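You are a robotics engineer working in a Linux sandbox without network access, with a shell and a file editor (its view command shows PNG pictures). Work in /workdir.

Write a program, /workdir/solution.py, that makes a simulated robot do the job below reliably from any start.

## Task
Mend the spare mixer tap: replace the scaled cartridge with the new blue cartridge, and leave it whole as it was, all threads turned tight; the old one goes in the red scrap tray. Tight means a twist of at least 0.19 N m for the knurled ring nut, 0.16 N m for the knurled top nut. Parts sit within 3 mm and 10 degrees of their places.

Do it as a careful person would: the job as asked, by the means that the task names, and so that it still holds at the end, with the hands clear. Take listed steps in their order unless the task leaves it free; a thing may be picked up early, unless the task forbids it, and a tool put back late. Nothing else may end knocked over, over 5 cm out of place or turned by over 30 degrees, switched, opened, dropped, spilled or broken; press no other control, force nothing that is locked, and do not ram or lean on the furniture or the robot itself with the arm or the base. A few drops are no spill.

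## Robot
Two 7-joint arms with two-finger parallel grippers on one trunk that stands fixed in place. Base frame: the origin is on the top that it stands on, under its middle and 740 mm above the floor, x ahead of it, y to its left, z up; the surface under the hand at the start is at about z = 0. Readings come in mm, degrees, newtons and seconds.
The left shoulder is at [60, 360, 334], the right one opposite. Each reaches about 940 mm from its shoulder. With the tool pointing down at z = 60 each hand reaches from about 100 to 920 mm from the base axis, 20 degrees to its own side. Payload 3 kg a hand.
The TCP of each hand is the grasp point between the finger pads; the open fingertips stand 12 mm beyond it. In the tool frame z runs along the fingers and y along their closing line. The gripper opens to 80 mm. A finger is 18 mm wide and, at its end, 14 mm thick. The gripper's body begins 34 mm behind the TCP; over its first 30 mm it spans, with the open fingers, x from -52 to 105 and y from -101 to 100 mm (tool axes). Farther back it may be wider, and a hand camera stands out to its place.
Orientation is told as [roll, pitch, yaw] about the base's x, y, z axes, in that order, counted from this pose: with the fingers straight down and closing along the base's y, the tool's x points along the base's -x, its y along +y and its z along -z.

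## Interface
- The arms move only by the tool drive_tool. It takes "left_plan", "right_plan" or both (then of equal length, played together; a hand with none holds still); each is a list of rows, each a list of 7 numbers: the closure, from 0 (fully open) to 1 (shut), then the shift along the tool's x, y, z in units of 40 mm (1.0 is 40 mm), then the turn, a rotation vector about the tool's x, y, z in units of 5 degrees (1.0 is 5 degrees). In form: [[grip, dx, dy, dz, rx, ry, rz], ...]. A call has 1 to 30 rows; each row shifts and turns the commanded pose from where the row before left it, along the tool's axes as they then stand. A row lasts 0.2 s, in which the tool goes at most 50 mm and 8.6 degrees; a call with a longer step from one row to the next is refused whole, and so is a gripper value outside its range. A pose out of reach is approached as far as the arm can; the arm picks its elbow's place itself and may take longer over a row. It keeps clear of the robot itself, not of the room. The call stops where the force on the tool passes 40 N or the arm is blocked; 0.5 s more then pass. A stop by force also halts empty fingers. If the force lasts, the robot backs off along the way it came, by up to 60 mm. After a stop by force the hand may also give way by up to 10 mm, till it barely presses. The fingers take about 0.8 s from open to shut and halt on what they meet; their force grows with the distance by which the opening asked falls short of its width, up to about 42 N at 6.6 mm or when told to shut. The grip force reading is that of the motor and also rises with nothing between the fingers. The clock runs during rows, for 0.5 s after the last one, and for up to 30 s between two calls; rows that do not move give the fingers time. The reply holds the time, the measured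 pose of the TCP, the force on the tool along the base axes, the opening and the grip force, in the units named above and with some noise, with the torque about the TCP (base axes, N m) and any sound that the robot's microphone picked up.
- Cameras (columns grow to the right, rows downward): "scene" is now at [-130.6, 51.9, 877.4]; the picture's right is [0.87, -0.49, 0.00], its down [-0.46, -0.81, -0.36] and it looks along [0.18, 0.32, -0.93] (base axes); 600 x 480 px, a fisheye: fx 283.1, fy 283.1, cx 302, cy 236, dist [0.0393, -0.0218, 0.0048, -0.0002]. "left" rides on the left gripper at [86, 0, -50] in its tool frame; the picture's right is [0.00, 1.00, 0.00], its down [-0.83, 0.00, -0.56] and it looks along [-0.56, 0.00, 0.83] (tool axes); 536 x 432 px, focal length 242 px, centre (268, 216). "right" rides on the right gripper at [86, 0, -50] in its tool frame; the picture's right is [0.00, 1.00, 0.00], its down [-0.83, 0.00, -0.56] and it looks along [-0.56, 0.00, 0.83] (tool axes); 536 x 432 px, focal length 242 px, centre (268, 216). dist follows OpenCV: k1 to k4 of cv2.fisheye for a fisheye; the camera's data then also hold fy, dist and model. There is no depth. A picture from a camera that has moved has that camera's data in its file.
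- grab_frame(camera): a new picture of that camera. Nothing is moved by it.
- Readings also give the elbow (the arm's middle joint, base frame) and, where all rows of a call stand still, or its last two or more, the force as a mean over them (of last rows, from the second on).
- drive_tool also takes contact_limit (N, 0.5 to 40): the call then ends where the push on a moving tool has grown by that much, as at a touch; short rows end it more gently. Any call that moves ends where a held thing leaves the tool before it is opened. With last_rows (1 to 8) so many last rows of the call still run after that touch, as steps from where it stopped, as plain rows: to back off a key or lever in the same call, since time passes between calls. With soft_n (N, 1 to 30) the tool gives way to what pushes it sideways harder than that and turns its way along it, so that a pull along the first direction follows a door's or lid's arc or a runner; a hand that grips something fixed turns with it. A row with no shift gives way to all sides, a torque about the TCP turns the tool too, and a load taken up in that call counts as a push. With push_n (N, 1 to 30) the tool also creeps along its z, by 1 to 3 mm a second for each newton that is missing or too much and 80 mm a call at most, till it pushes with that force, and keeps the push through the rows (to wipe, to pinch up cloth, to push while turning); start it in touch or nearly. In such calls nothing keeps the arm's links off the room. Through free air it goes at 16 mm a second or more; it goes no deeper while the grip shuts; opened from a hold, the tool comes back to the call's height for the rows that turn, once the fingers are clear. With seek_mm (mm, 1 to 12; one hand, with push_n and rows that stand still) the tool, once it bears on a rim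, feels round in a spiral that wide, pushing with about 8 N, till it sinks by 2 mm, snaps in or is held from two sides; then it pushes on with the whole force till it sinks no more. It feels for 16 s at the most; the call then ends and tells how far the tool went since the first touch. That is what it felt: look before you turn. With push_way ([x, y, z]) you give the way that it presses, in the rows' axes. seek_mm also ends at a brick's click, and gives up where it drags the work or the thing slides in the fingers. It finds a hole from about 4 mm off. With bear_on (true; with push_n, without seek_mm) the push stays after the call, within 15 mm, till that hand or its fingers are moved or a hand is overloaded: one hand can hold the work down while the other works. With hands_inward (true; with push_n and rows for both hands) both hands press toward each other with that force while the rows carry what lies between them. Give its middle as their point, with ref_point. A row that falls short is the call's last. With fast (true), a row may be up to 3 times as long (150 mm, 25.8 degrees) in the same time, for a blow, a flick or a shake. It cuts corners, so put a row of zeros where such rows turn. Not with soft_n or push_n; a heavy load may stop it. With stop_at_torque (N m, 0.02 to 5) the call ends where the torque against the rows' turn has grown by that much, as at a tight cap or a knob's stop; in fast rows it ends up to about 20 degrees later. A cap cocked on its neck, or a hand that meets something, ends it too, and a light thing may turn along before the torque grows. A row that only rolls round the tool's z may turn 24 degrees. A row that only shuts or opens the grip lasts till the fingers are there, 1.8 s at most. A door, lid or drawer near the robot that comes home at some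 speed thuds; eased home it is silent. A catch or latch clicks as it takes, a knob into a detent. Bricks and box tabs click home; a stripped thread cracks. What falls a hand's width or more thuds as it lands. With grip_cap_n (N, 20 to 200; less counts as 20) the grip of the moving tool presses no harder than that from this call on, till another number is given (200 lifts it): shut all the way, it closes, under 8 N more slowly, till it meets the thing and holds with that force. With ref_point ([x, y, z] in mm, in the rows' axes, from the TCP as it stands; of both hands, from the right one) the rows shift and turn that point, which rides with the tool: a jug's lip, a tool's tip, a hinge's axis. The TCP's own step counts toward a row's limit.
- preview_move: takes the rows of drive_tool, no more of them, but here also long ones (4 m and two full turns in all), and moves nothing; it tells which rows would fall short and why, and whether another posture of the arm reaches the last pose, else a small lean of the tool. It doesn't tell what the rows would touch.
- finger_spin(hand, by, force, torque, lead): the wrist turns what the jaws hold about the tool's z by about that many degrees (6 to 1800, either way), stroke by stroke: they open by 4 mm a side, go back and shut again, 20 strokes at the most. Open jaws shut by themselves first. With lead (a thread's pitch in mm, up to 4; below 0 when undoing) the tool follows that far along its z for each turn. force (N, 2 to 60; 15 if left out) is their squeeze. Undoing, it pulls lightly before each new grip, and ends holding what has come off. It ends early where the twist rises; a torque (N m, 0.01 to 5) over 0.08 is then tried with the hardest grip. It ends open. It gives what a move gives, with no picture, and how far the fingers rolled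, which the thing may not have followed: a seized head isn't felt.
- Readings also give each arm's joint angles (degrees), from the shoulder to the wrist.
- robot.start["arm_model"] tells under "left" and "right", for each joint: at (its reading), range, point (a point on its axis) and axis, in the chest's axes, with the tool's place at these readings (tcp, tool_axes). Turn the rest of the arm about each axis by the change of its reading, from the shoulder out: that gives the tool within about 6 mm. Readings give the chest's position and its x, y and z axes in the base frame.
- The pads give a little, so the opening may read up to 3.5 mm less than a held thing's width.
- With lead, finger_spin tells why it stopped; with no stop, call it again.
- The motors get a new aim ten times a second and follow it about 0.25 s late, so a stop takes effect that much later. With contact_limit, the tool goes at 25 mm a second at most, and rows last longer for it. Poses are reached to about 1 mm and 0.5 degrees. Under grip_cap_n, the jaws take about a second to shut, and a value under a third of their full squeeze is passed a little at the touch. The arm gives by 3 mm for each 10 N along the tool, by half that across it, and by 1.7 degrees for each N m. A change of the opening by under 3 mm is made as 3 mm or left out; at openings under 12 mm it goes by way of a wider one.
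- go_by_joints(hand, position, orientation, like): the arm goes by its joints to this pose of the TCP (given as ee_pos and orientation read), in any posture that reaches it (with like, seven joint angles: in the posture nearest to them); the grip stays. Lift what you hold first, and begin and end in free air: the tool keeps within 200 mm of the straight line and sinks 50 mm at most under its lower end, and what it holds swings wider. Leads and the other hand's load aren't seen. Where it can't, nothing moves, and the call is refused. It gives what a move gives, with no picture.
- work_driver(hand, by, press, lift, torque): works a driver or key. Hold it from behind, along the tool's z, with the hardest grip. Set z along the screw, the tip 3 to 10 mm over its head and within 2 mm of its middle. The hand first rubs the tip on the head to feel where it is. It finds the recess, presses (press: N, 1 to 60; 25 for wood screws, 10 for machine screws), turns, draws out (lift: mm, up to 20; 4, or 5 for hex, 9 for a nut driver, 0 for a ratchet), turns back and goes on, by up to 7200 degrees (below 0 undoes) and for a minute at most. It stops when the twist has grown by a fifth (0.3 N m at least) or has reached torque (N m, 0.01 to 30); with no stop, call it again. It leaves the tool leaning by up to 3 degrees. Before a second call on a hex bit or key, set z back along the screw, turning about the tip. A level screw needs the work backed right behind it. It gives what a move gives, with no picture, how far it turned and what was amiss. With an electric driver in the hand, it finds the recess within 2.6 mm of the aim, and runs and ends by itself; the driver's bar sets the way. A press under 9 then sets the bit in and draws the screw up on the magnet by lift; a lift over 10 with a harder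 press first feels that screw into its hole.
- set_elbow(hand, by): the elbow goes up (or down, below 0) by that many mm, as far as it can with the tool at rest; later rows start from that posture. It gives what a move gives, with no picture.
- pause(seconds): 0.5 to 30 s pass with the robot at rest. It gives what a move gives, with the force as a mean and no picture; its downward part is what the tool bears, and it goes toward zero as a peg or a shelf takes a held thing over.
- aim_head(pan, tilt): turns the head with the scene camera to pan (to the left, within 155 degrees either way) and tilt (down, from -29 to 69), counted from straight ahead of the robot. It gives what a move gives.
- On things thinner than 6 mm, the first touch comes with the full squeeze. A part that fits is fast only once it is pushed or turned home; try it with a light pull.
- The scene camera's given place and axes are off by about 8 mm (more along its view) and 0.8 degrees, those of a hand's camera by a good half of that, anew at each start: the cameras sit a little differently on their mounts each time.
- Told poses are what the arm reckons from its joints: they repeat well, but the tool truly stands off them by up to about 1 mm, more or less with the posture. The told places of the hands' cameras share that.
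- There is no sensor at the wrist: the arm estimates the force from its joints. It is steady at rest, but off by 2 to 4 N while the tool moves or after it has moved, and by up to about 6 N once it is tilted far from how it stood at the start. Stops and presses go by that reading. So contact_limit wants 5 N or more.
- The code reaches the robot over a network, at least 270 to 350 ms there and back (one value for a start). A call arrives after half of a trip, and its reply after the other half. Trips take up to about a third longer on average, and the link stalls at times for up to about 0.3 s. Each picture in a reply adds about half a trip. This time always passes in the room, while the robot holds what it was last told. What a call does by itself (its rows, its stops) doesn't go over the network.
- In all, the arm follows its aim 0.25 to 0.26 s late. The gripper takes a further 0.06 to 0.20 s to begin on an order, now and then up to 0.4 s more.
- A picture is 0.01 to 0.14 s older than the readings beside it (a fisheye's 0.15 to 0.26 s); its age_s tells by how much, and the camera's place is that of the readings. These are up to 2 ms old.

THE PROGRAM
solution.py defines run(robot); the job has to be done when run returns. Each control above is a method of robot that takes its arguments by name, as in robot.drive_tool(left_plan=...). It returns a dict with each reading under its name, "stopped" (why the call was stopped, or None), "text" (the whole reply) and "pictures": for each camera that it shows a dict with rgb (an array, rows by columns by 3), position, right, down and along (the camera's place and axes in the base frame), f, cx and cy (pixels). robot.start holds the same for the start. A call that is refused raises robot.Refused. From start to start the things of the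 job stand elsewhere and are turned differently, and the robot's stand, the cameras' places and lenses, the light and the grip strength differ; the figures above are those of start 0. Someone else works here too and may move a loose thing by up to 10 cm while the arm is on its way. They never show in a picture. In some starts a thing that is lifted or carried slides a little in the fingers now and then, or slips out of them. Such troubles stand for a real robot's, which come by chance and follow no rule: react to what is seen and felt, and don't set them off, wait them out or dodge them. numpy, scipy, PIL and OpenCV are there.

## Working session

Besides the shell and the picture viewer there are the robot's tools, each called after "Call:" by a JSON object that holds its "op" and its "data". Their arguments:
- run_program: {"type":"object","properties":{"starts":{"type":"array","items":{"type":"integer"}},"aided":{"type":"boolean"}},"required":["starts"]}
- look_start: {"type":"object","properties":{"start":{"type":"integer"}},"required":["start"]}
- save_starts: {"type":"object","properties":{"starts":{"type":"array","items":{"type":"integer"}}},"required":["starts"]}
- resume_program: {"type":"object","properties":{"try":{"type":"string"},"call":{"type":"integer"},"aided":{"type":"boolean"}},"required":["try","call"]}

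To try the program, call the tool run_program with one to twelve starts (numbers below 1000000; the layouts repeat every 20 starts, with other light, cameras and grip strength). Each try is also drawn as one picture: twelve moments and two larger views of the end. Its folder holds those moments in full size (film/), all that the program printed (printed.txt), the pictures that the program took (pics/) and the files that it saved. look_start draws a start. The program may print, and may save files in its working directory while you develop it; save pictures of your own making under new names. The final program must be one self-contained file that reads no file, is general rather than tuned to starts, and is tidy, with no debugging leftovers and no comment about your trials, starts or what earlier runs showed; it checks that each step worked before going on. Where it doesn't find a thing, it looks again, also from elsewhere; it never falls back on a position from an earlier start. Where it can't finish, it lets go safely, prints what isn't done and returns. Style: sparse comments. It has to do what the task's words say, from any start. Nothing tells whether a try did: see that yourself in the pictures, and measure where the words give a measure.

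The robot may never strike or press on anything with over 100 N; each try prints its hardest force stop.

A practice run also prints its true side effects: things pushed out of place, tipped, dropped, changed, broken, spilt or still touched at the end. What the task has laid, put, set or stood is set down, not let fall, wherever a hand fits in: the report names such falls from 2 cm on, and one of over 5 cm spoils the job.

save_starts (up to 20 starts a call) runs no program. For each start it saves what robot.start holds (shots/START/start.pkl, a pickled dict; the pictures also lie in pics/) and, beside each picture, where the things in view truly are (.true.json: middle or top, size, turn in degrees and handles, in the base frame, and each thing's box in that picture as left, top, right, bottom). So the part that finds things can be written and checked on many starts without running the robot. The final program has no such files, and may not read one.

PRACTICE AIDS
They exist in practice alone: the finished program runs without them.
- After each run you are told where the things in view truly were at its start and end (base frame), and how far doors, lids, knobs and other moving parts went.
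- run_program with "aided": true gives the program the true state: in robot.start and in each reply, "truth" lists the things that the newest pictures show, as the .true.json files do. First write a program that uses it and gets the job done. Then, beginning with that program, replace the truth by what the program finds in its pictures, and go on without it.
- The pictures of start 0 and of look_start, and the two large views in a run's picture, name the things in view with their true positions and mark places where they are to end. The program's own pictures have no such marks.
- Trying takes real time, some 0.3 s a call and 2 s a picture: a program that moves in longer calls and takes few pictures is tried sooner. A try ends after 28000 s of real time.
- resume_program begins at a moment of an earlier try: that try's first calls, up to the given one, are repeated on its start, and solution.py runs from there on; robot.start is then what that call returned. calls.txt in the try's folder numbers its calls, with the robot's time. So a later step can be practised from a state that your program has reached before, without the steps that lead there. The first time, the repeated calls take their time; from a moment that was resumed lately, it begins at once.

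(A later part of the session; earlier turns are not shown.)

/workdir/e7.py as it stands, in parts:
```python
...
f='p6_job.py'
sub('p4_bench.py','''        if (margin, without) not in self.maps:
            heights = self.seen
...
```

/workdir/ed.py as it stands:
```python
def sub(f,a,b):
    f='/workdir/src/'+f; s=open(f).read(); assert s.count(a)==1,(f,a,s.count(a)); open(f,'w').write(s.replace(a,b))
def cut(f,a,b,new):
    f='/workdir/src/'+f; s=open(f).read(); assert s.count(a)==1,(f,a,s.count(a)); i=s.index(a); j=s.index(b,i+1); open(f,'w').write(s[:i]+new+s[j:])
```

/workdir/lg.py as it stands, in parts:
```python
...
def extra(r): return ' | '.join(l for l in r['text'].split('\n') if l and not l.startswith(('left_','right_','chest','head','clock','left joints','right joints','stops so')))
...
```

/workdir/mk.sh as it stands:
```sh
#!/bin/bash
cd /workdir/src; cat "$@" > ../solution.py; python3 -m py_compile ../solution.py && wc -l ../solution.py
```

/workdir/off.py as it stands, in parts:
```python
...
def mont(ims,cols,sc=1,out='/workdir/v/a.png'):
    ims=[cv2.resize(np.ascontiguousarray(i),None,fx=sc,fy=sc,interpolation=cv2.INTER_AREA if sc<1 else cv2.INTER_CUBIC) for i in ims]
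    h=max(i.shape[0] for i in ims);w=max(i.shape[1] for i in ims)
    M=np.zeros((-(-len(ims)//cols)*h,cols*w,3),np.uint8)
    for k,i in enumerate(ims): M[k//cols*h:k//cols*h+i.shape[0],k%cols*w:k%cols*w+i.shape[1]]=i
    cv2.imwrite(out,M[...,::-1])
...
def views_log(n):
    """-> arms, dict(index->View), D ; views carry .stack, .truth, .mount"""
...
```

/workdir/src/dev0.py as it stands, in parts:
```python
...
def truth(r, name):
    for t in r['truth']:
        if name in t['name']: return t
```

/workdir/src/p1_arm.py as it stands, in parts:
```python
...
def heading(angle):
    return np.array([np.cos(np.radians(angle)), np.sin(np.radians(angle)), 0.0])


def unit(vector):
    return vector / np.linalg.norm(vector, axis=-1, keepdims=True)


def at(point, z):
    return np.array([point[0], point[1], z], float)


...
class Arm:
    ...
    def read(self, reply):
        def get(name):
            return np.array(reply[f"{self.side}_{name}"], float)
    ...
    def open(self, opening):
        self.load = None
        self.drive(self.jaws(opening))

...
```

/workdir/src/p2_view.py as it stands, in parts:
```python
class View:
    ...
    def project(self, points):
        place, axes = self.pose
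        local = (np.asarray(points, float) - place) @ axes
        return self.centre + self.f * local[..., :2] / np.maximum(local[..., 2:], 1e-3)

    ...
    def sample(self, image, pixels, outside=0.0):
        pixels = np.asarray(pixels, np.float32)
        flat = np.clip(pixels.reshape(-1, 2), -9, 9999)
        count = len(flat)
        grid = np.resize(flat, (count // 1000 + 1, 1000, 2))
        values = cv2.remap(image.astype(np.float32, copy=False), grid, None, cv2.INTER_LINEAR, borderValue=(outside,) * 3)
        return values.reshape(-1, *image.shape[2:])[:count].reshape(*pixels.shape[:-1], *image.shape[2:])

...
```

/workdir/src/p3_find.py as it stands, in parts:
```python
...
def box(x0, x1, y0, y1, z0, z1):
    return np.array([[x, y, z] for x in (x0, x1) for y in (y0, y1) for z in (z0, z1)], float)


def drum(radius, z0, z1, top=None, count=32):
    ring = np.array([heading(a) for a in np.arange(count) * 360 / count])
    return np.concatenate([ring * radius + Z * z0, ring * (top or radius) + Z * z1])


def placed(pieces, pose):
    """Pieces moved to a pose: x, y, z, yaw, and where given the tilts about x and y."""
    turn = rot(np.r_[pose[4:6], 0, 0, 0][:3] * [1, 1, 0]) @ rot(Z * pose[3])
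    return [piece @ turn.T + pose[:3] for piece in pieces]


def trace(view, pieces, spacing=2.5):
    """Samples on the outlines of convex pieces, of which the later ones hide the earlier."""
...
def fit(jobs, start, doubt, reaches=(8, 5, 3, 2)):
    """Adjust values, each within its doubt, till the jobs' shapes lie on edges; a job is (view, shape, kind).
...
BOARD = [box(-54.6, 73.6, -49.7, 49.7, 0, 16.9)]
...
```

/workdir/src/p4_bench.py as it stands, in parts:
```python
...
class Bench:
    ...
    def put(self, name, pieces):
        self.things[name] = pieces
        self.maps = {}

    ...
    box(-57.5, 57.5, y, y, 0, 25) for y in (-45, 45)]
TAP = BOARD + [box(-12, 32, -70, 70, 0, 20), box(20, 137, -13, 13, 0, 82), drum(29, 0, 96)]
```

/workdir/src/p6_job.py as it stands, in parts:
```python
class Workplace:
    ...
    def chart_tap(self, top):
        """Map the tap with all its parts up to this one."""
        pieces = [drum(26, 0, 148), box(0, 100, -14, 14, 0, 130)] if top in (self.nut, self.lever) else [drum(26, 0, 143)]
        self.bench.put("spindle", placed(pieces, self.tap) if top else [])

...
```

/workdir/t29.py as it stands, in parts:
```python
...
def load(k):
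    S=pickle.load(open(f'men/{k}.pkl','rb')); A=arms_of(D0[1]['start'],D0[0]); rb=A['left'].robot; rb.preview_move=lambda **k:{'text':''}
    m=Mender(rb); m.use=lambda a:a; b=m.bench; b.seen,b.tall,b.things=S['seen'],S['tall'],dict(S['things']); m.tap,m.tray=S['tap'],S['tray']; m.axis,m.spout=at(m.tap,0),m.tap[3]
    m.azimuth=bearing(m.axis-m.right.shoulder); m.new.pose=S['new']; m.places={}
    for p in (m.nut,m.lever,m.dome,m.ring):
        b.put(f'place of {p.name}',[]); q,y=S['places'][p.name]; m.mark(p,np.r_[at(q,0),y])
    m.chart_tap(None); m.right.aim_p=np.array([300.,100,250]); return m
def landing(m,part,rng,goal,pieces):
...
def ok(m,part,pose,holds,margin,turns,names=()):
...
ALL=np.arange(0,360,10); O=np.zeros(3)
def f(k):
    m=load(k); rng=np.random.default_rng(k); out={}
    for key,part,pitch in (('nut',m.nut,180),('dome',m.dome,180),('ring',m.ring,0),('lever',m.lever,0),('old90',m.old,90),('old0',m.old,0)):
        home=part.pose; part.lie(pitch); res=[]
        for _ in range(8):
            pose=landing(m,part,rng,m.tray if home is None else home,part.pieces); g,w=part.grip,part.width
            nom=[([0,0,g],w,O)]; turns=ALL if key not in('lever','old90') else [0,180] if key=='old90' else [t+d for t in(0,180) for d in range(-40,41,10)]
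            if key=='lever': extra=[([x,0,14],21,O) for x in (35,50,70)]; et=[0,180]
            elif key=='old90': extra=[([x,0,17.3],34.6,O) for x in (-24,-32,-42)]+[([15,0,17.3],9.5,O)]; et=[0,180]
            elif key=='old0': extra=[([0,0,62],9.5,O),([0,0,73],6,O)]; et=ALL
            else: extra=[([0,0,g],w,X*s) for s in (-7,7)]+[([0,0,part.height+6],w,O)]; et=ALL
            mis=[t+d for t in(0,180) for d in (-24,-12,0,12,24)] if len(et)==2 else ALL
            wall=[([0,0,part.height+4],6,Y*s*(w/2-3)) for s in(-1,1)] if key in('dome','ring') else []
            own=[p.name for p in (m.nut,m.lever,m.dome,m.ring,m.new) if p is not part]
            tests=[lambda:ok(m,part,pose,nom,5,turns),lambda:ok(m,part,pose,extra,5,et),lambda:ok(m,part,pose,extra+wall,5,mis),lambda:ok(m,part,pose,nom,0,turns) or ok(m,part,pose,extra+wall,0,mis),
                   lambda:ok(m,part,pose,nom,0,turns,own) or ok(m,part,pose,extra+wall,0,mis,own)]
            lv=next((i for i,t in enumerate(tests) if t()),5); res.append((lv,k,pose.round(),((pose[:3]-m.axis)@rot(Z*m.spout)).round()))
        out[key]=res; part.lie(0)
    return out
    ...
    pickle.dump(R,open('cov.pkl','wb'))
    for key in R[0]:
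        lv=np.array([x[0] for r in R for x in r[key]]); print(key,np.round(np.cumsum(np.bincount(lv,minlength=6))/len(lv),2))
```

View /workdir/v/a.png

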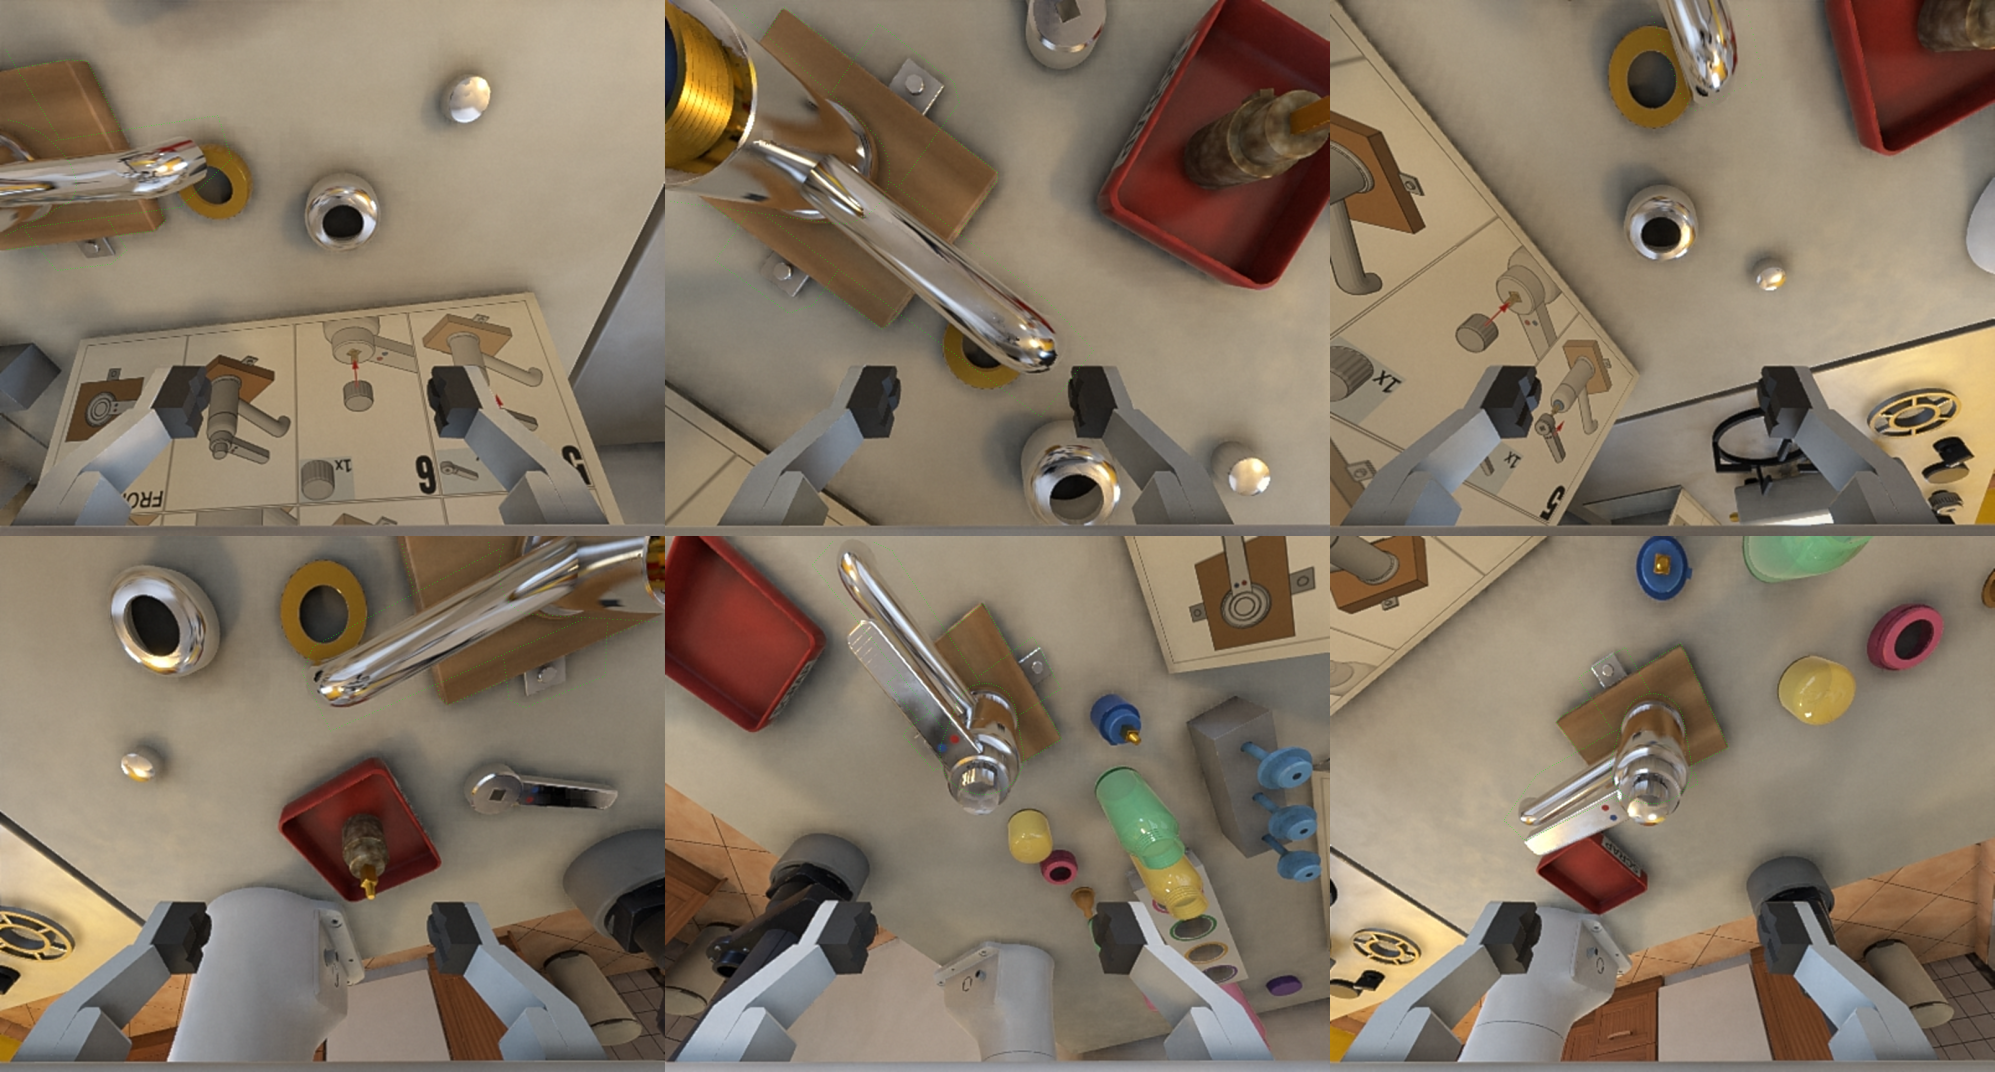

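```bash
cd /workdir; cat > t32.py <<'E'
from off import *
A,V,D=views_log('038_start96'); tap=D['state']['tap']; ims=[]
vs=[V[i] for i in (330,348,354,359)]+[v for v in V.values() if 'survey' in v.stack][-4:]
S=unit(np.random.default_rng(0).normal(size=(600,3)))
def shape(x,v): return placed([np.r_[S*x[4]+[35,0,x[0]],S*x[3]+[x[2],0,x[1]]]],tap)
x,sh=fit([(v,shape,None) for v in vs],[60,70,130,11,11],[8,8,8,2,2],(10,8,5,3,2)); print(x.tolist(),sh)
def body(x,v): return placed([drum(x[0],25,88)],tap)
b,sh=fit([(v,body,None) for v in vs],[25],[2],(6,4,2)); print(b.tolist(),sh)
for v in vs[:6]:
    im=cv2.resize(v.rgb,None,fx=2,fy=2)
    for pieces in (shape(x,v),body(b,v),placed([box(-2,22,50,70,0,8)],tap),placed([box(-2,22,-70,-50,0,8)],tap)):
        for p in trace(v,pieces,3)[2]: cv2.circle(im,tuple(np.round(p*2+.5).astype(int)),2,(0,255,0),-1)
    ims.append(im)
mont(ims,3,0.55)
E
python t32.py
```

```text
[54.45373311350293, 70.03212318976281, 122.89066697432453, 10.569869637846974, 9.873163578912552] 0.6641882061958313
[25.506529556522437] 0.45260941982269287
```

View /workdir/v/a.png

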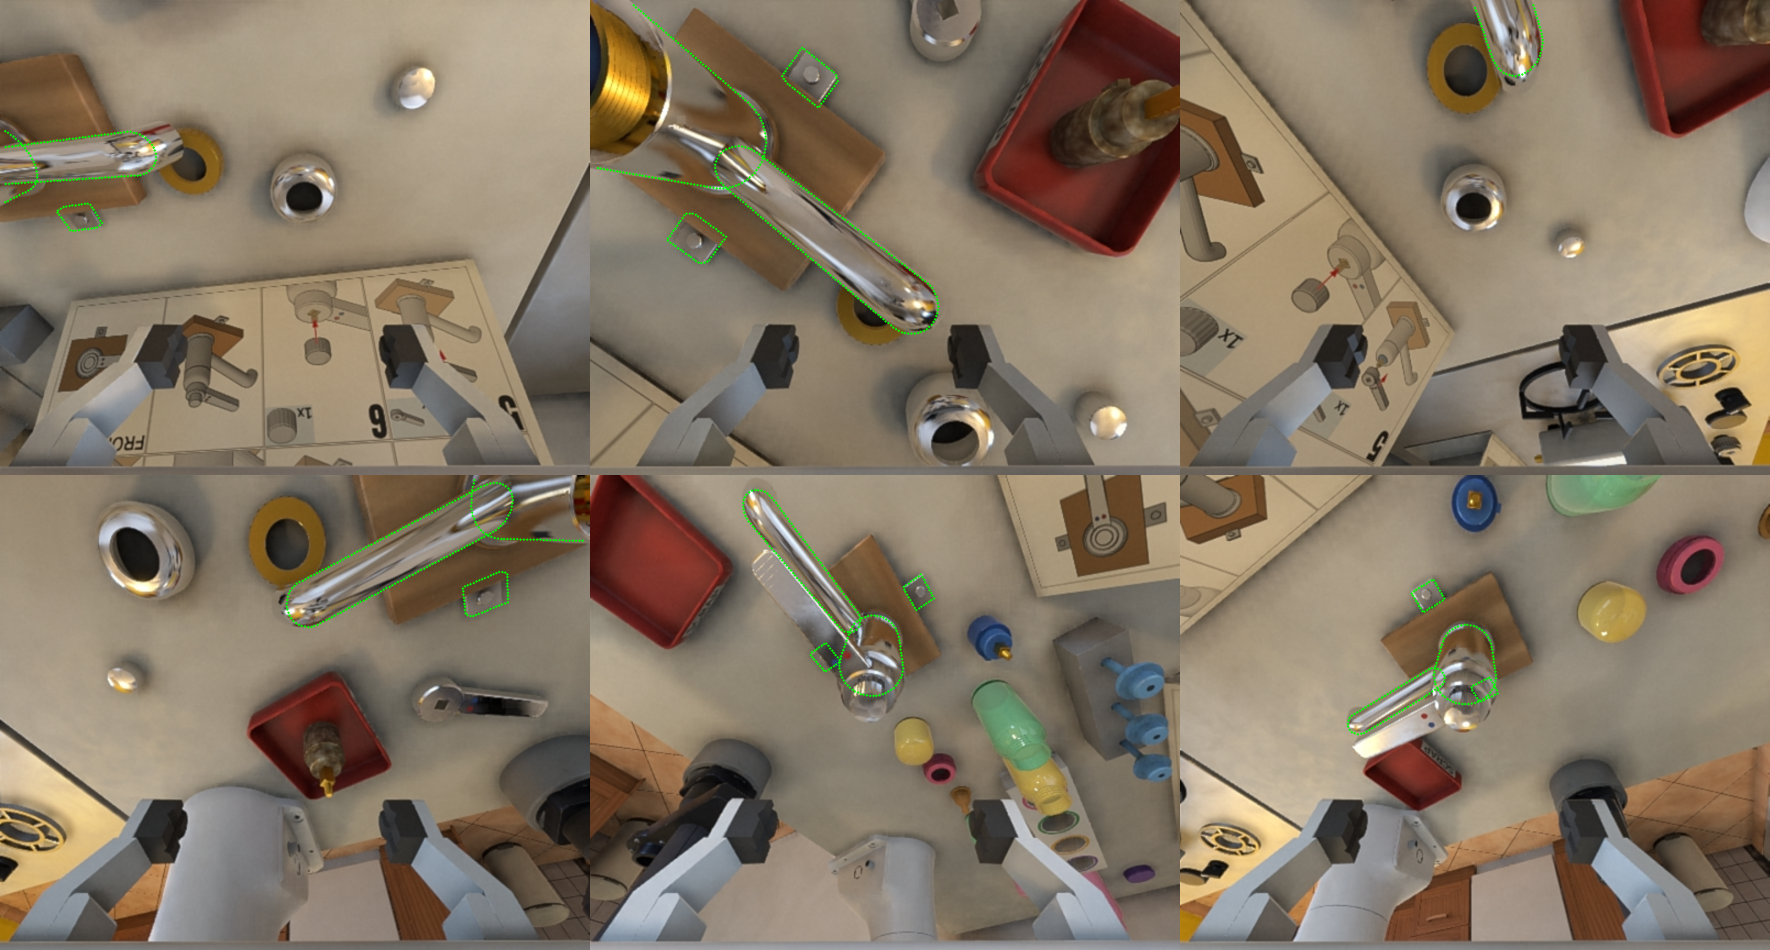

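```bash
cd /workdir; python - <<'E'
from ed import *
sub('p4_bench.py','TAP = BOARD + [box(-12, 32, -70, 70, 0, 20), box(20, 137, -13, 13, 0, 82), drum(29, 0, 96)]','TAP = BOARD + [box(-3, 23, -70, 70, 0, 12), box(20, 148, -11, 11, 0, 82), drum(27, 0, 96)]')
s=open('/workdir/t29.py').read()
s=s.replace("m.chart_tap(None);","m.chart_tap(None); b.put('tap',placed(TAP,m.tap));")
a=s.index("            tests=["); b=s.index("        out[key]=res")
s=s[:a]+'''            mis45=[t+d for t in(0,180) for d in (-40,-30,30,40)] if len(et)==2 else []
            big=[(sp,w_+14,o) for sp,w_,o in extra[:3]]
            T=lambda h,t,*a:ok(m,part,pose,h,0,t,*a)
            r=[T(nom,turns),T(extra[:2],et),T(extra[2:],et),T(wall,ALL),T(extra,mis) if len(et)==2 else False,T(big,mis45),T(nom,turns,own),ok(m,part,pose,nom,-5,turns)]
            res.append(r)
'''+s[b:]
a=s.index("    for key in R[0]:")
s=s[:a]+'''    print('nom, +extraA, +extraB, +wall, +mis24, +mis40, +own, +narrow | all')
    for key in R[0]:
        M=np.array([x for r in R for x in r[key]]); print(key,[int(100*(M[:,0]|M[:,i]).mean()) for i in range(8)],'cum',[int(100*M[:,:i+1].any(1).mean()) for i in range(8)])
'''
open('/workdir/t33.py','w').write(s)
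E
time python t33.py
```

```text
nom, +extraA, +extraB, +wall, +mis24, +mis40, +own, +narrow | all
nut [71, 85, 75, 71, 71, 71, 77, 76] cum [71, 85, 85, 85, 85, 85, 88, 88]
dome [94, 96, 96, 97, 94, 94, 94, 96] cum [94, 96, 96, 97, 97, 97, 97, 97]
ring [75, 81, 76, 87, 75, 75, 78, 75] cum [75, 81, 82, 88, 88, 88, 90, 90]
lever [69, 79, 79, 69, 90, 88, 72, 71] cum [69, 79, 83, 83, 90, 90, 91, 91]
old90 [14, 28, 30, 14, 53, 42, 17, 14] cum [14, 28, 36, 36, 53, 60, 61, 61]
old0 [88, 91, 88, 88, 88, 88, 88, 88] cum [88, 91, 91, 91, 91, 91, 91, 91]
real	0m21.558s
user	0m39.920s
sys	0m0.223s
```

```bash
cd /workdir; grep -h landed runs/030*/notes.txt | sed -e 's/^[0-9]* landed //' | awk '{n=$1" "$2; print}' | sed -E 's/\[[^]]*\] +[0-9.]+ //' | sort | cut -c1-80 | column -c 200
```

```text
bash: column: command not found
```

```bash
cd /workdir; grep -h landed runs/030*/notes.txt | sed -e 's/^[0-9]* landed //' | sed -E 's/\[[^]]*\] +[0-9.]+ //' | sort | tr -d '()[]' | sed 's/\.0//g' | paste - - - | cut -c1-200
```

```text
dome 0, 282, 45, 104, -28, 0	dome 111, 203, 51, 14, 56, 180	dome 142, 59, 197, 14, 76, 180
dome 19, 376, 148, 14, -89, 0	dome 27, 190, 132, 14, 71, 0	dome 35, 282, 44, 107, -90, 8
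lever 128, 177, 196, 8, 131, 0	lever 128, 244, 167, 15, 114, 173	lever 135, 223, 167, 17, 130, 10
lever 142, 152, 403, 7, 100, 176	lever 40, 282, 85, 123, -90, 5	lever 45, 193, 129, 8, 80, 0
lever 46, 279, 219, 8, 37, 0	new cartridge 5, 132, 77, 36, -74, 0	new cartridge 78, 174, 266, 17, -172, 90
old cartridge 120, 400, 65, 17, 148, 90	old cartridge 67, 284, 56, 137, -88, 0	ring nut 161, 471, 236, 8, 137, 0
ring nut 31, 345, 186, 8, 76, 0	ring nut 93, 370, 118, 8, 149, 180	top nut 0, 282, 45, 145, -105, 0
top nut 0, 282, 45, 145, -48, 0	top nut 0, 282, 45, 145, -83, 0	top nut 1, 282, 45, 145, -156, 0
top nut 1, 282, 95, 145, -131, 0	top nut 19, 351, 258, 8, -145, 0	top nut 41, 282, 345, 145, -75, 0
top nut 8, 198, 49, 13, 0, 114		
```

```bash
cd /workdir; cat > t34.py <<'E'
from off import *
np.set_printoptions(precision=2)
G=np.moveaxis(np.mgrid[20:42.1:1,-9:9.1:1],0,-1)
for n in ('039_start109','039_start96','038_start128','038_start113','038_start117'):
    A,V,D=views_log(n); out=[]; br=[]
    for i,v in V.items():
        t=v.truth.get('loose chrome lever')
        if t and t['centre'][2]<12 and 'lever' in v.stack:
            yaw=t['yaw']+180; c=at(t['centre'],0)-heading(yaw)*40
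            P=placed([np.dstack([G,np.full(G.shape[:2],10.)]).reshape(-1,3)],np.r_[c,yaw])[0]
            T=v.sample(v.tint,v.project(P)); d=T[:,0]-T[:,2]; g=G.reshape(-1,2)
            out.append(f"{g[d.argmax()].astype(int)}{d.max():.2f}/{g[d.argmin()].astype(int)}{d.min():.2f}")
        t=v.truth.get('scaled cartridge')
        if t and t['tilt']==0 and t['centre'][2]<60 and 'old' in v.stack:
            c=at(t['centre'],t['centre'][2]-36)-heading(t['yaw']-90)*1.5
            T=v.sample(v.tint,v.project(c+Z*np.linspace(50,70,6)[:,None])).mean(0); B=v.sample(v.tint,v.project(c+drum(14,33,33))).mean(0)
            br.append(f"sp{T[0]-T[2]:.2f},{T[0]-T[1]:.2f} body{B[0]-B[2]:.2f}")
    print(n,' '.join(out[:7])); print('   ',' '.join(br[:6]))
E
python t34.py
```

```text
039_start109 [31 -5]0.30/[31  4]-0.60 [30 -5]0.36/[30  5]-0.55 [30 -4]0.73/[31  4]-0.70 [30 -4]0.91/[30  5]-0.91 [31 -4]0.98/[30  5]-0.94 [30 -4]0.95/[30  5]-0.96
    
039_start96 [22 -9]0.06/[39  9]-0.08 [21  9]-0.00/[38  9]-0.11 [42 -9]-0.05/[23  9]-0.14 [20 -9]-0.20/[42 -6]-0.29 [23 -9]-0.08/[42 -4]-0.29 [21 -8]0.07/[42  9]-0.18 [32 -9]0.09/[42  9]-0.11
    
038_start128 [32 -5]0.70/[32  4]-0.80 [32 -5]0.70/[32  4]-0.78 [33 -5]0.79/[33  4]-0.78
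    sp1.34,0.30 body0.51 sp0.00,0.00 body0.17 sp0.00,0.00 body0.00 sp0.00,0.00 body0.09 sp0.00,0.00 body0.00 sp1.17,0.23 body0.37
038_start113 [33 -4]0.93/[33  4]-0.65 [33 -6]0.90/[33  4]-0.68 [22 -9]0.84/[35  5]-0.57
    sp1.06,0.19 body0.36 sp0.00,0.00 body0.00 sp0.00,0.00 body0.00 sp0.00,0.00 body0.00 sp0.00,0.00 body0.00 sp0.00,0.00 body0.00
038_start117 [32 -4]1.02/[31  5]-0.85 [32 -4]1.03/[32  5]-0.84 [32 -4]1.04/[33  5]-0.74
    sp1.39,0.35 body0.54 sp0.22,0.05 body0.31 sp0.00,0.00 body0.00 sp1.13,0.25 body0.35 sp1.21,0.25 body0.36
```

```bash
cd /workdir; ls; wc -l src/*.py; cat b.sh
```

```text
__pycache__
b.sh
ba.py
base.py
cov.pkl
drops.py
e1.py
e2.py
e3.py
e4.py
e5.py
e6.py
e7.py
e8.py
ed.py
geo.npy
hm.py
jl.py
lg.py
men
mk.sh
mont.py
mounts.pkl
nts.py
off.py
old
pics
runs
shots
show.sh
sim.py
solution.py
src
start0
t1.py
t10.py
t11.py
t12.py
t13.py
t14.py
t15.py
t16.py
t17.py
t18.py
t19.py
t2.py
t20.py
t21.py
t22.py
t23.py
t24.py
t25.py
t26.py
t27.py
t28.py
t29.py
t3.py
t30.py
t31.py
t32.py
t33.py
t34.py
t4.py
t5.py
t6.py
t7.py
t8.py
t9.py
tab.py
v
     8 src/dev0.py
    38 src/dev1.py
    39 src/dev2.py
   276 src/p1_arm.py
    97 src/p2_view.py
   269 src/p3_find.py
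   120 src/p4_bench.py
    59 src/p5_parts.py
  1001 src/p6_job.py
    38 src/x1.py
    38 src/x10.py
    25 src/x2.py
     9 src/x3.py
    10 src/x4.py
    51 src/x5.py
    42 src/x6.py
    34 src/x7.py
    35 src/x8.py
    38 src/x9.py
  2227 total
#!/bin/bash
cd /workdir; ./mk.sh $(cd src; ls p[0-9]*.py) "$@"
```

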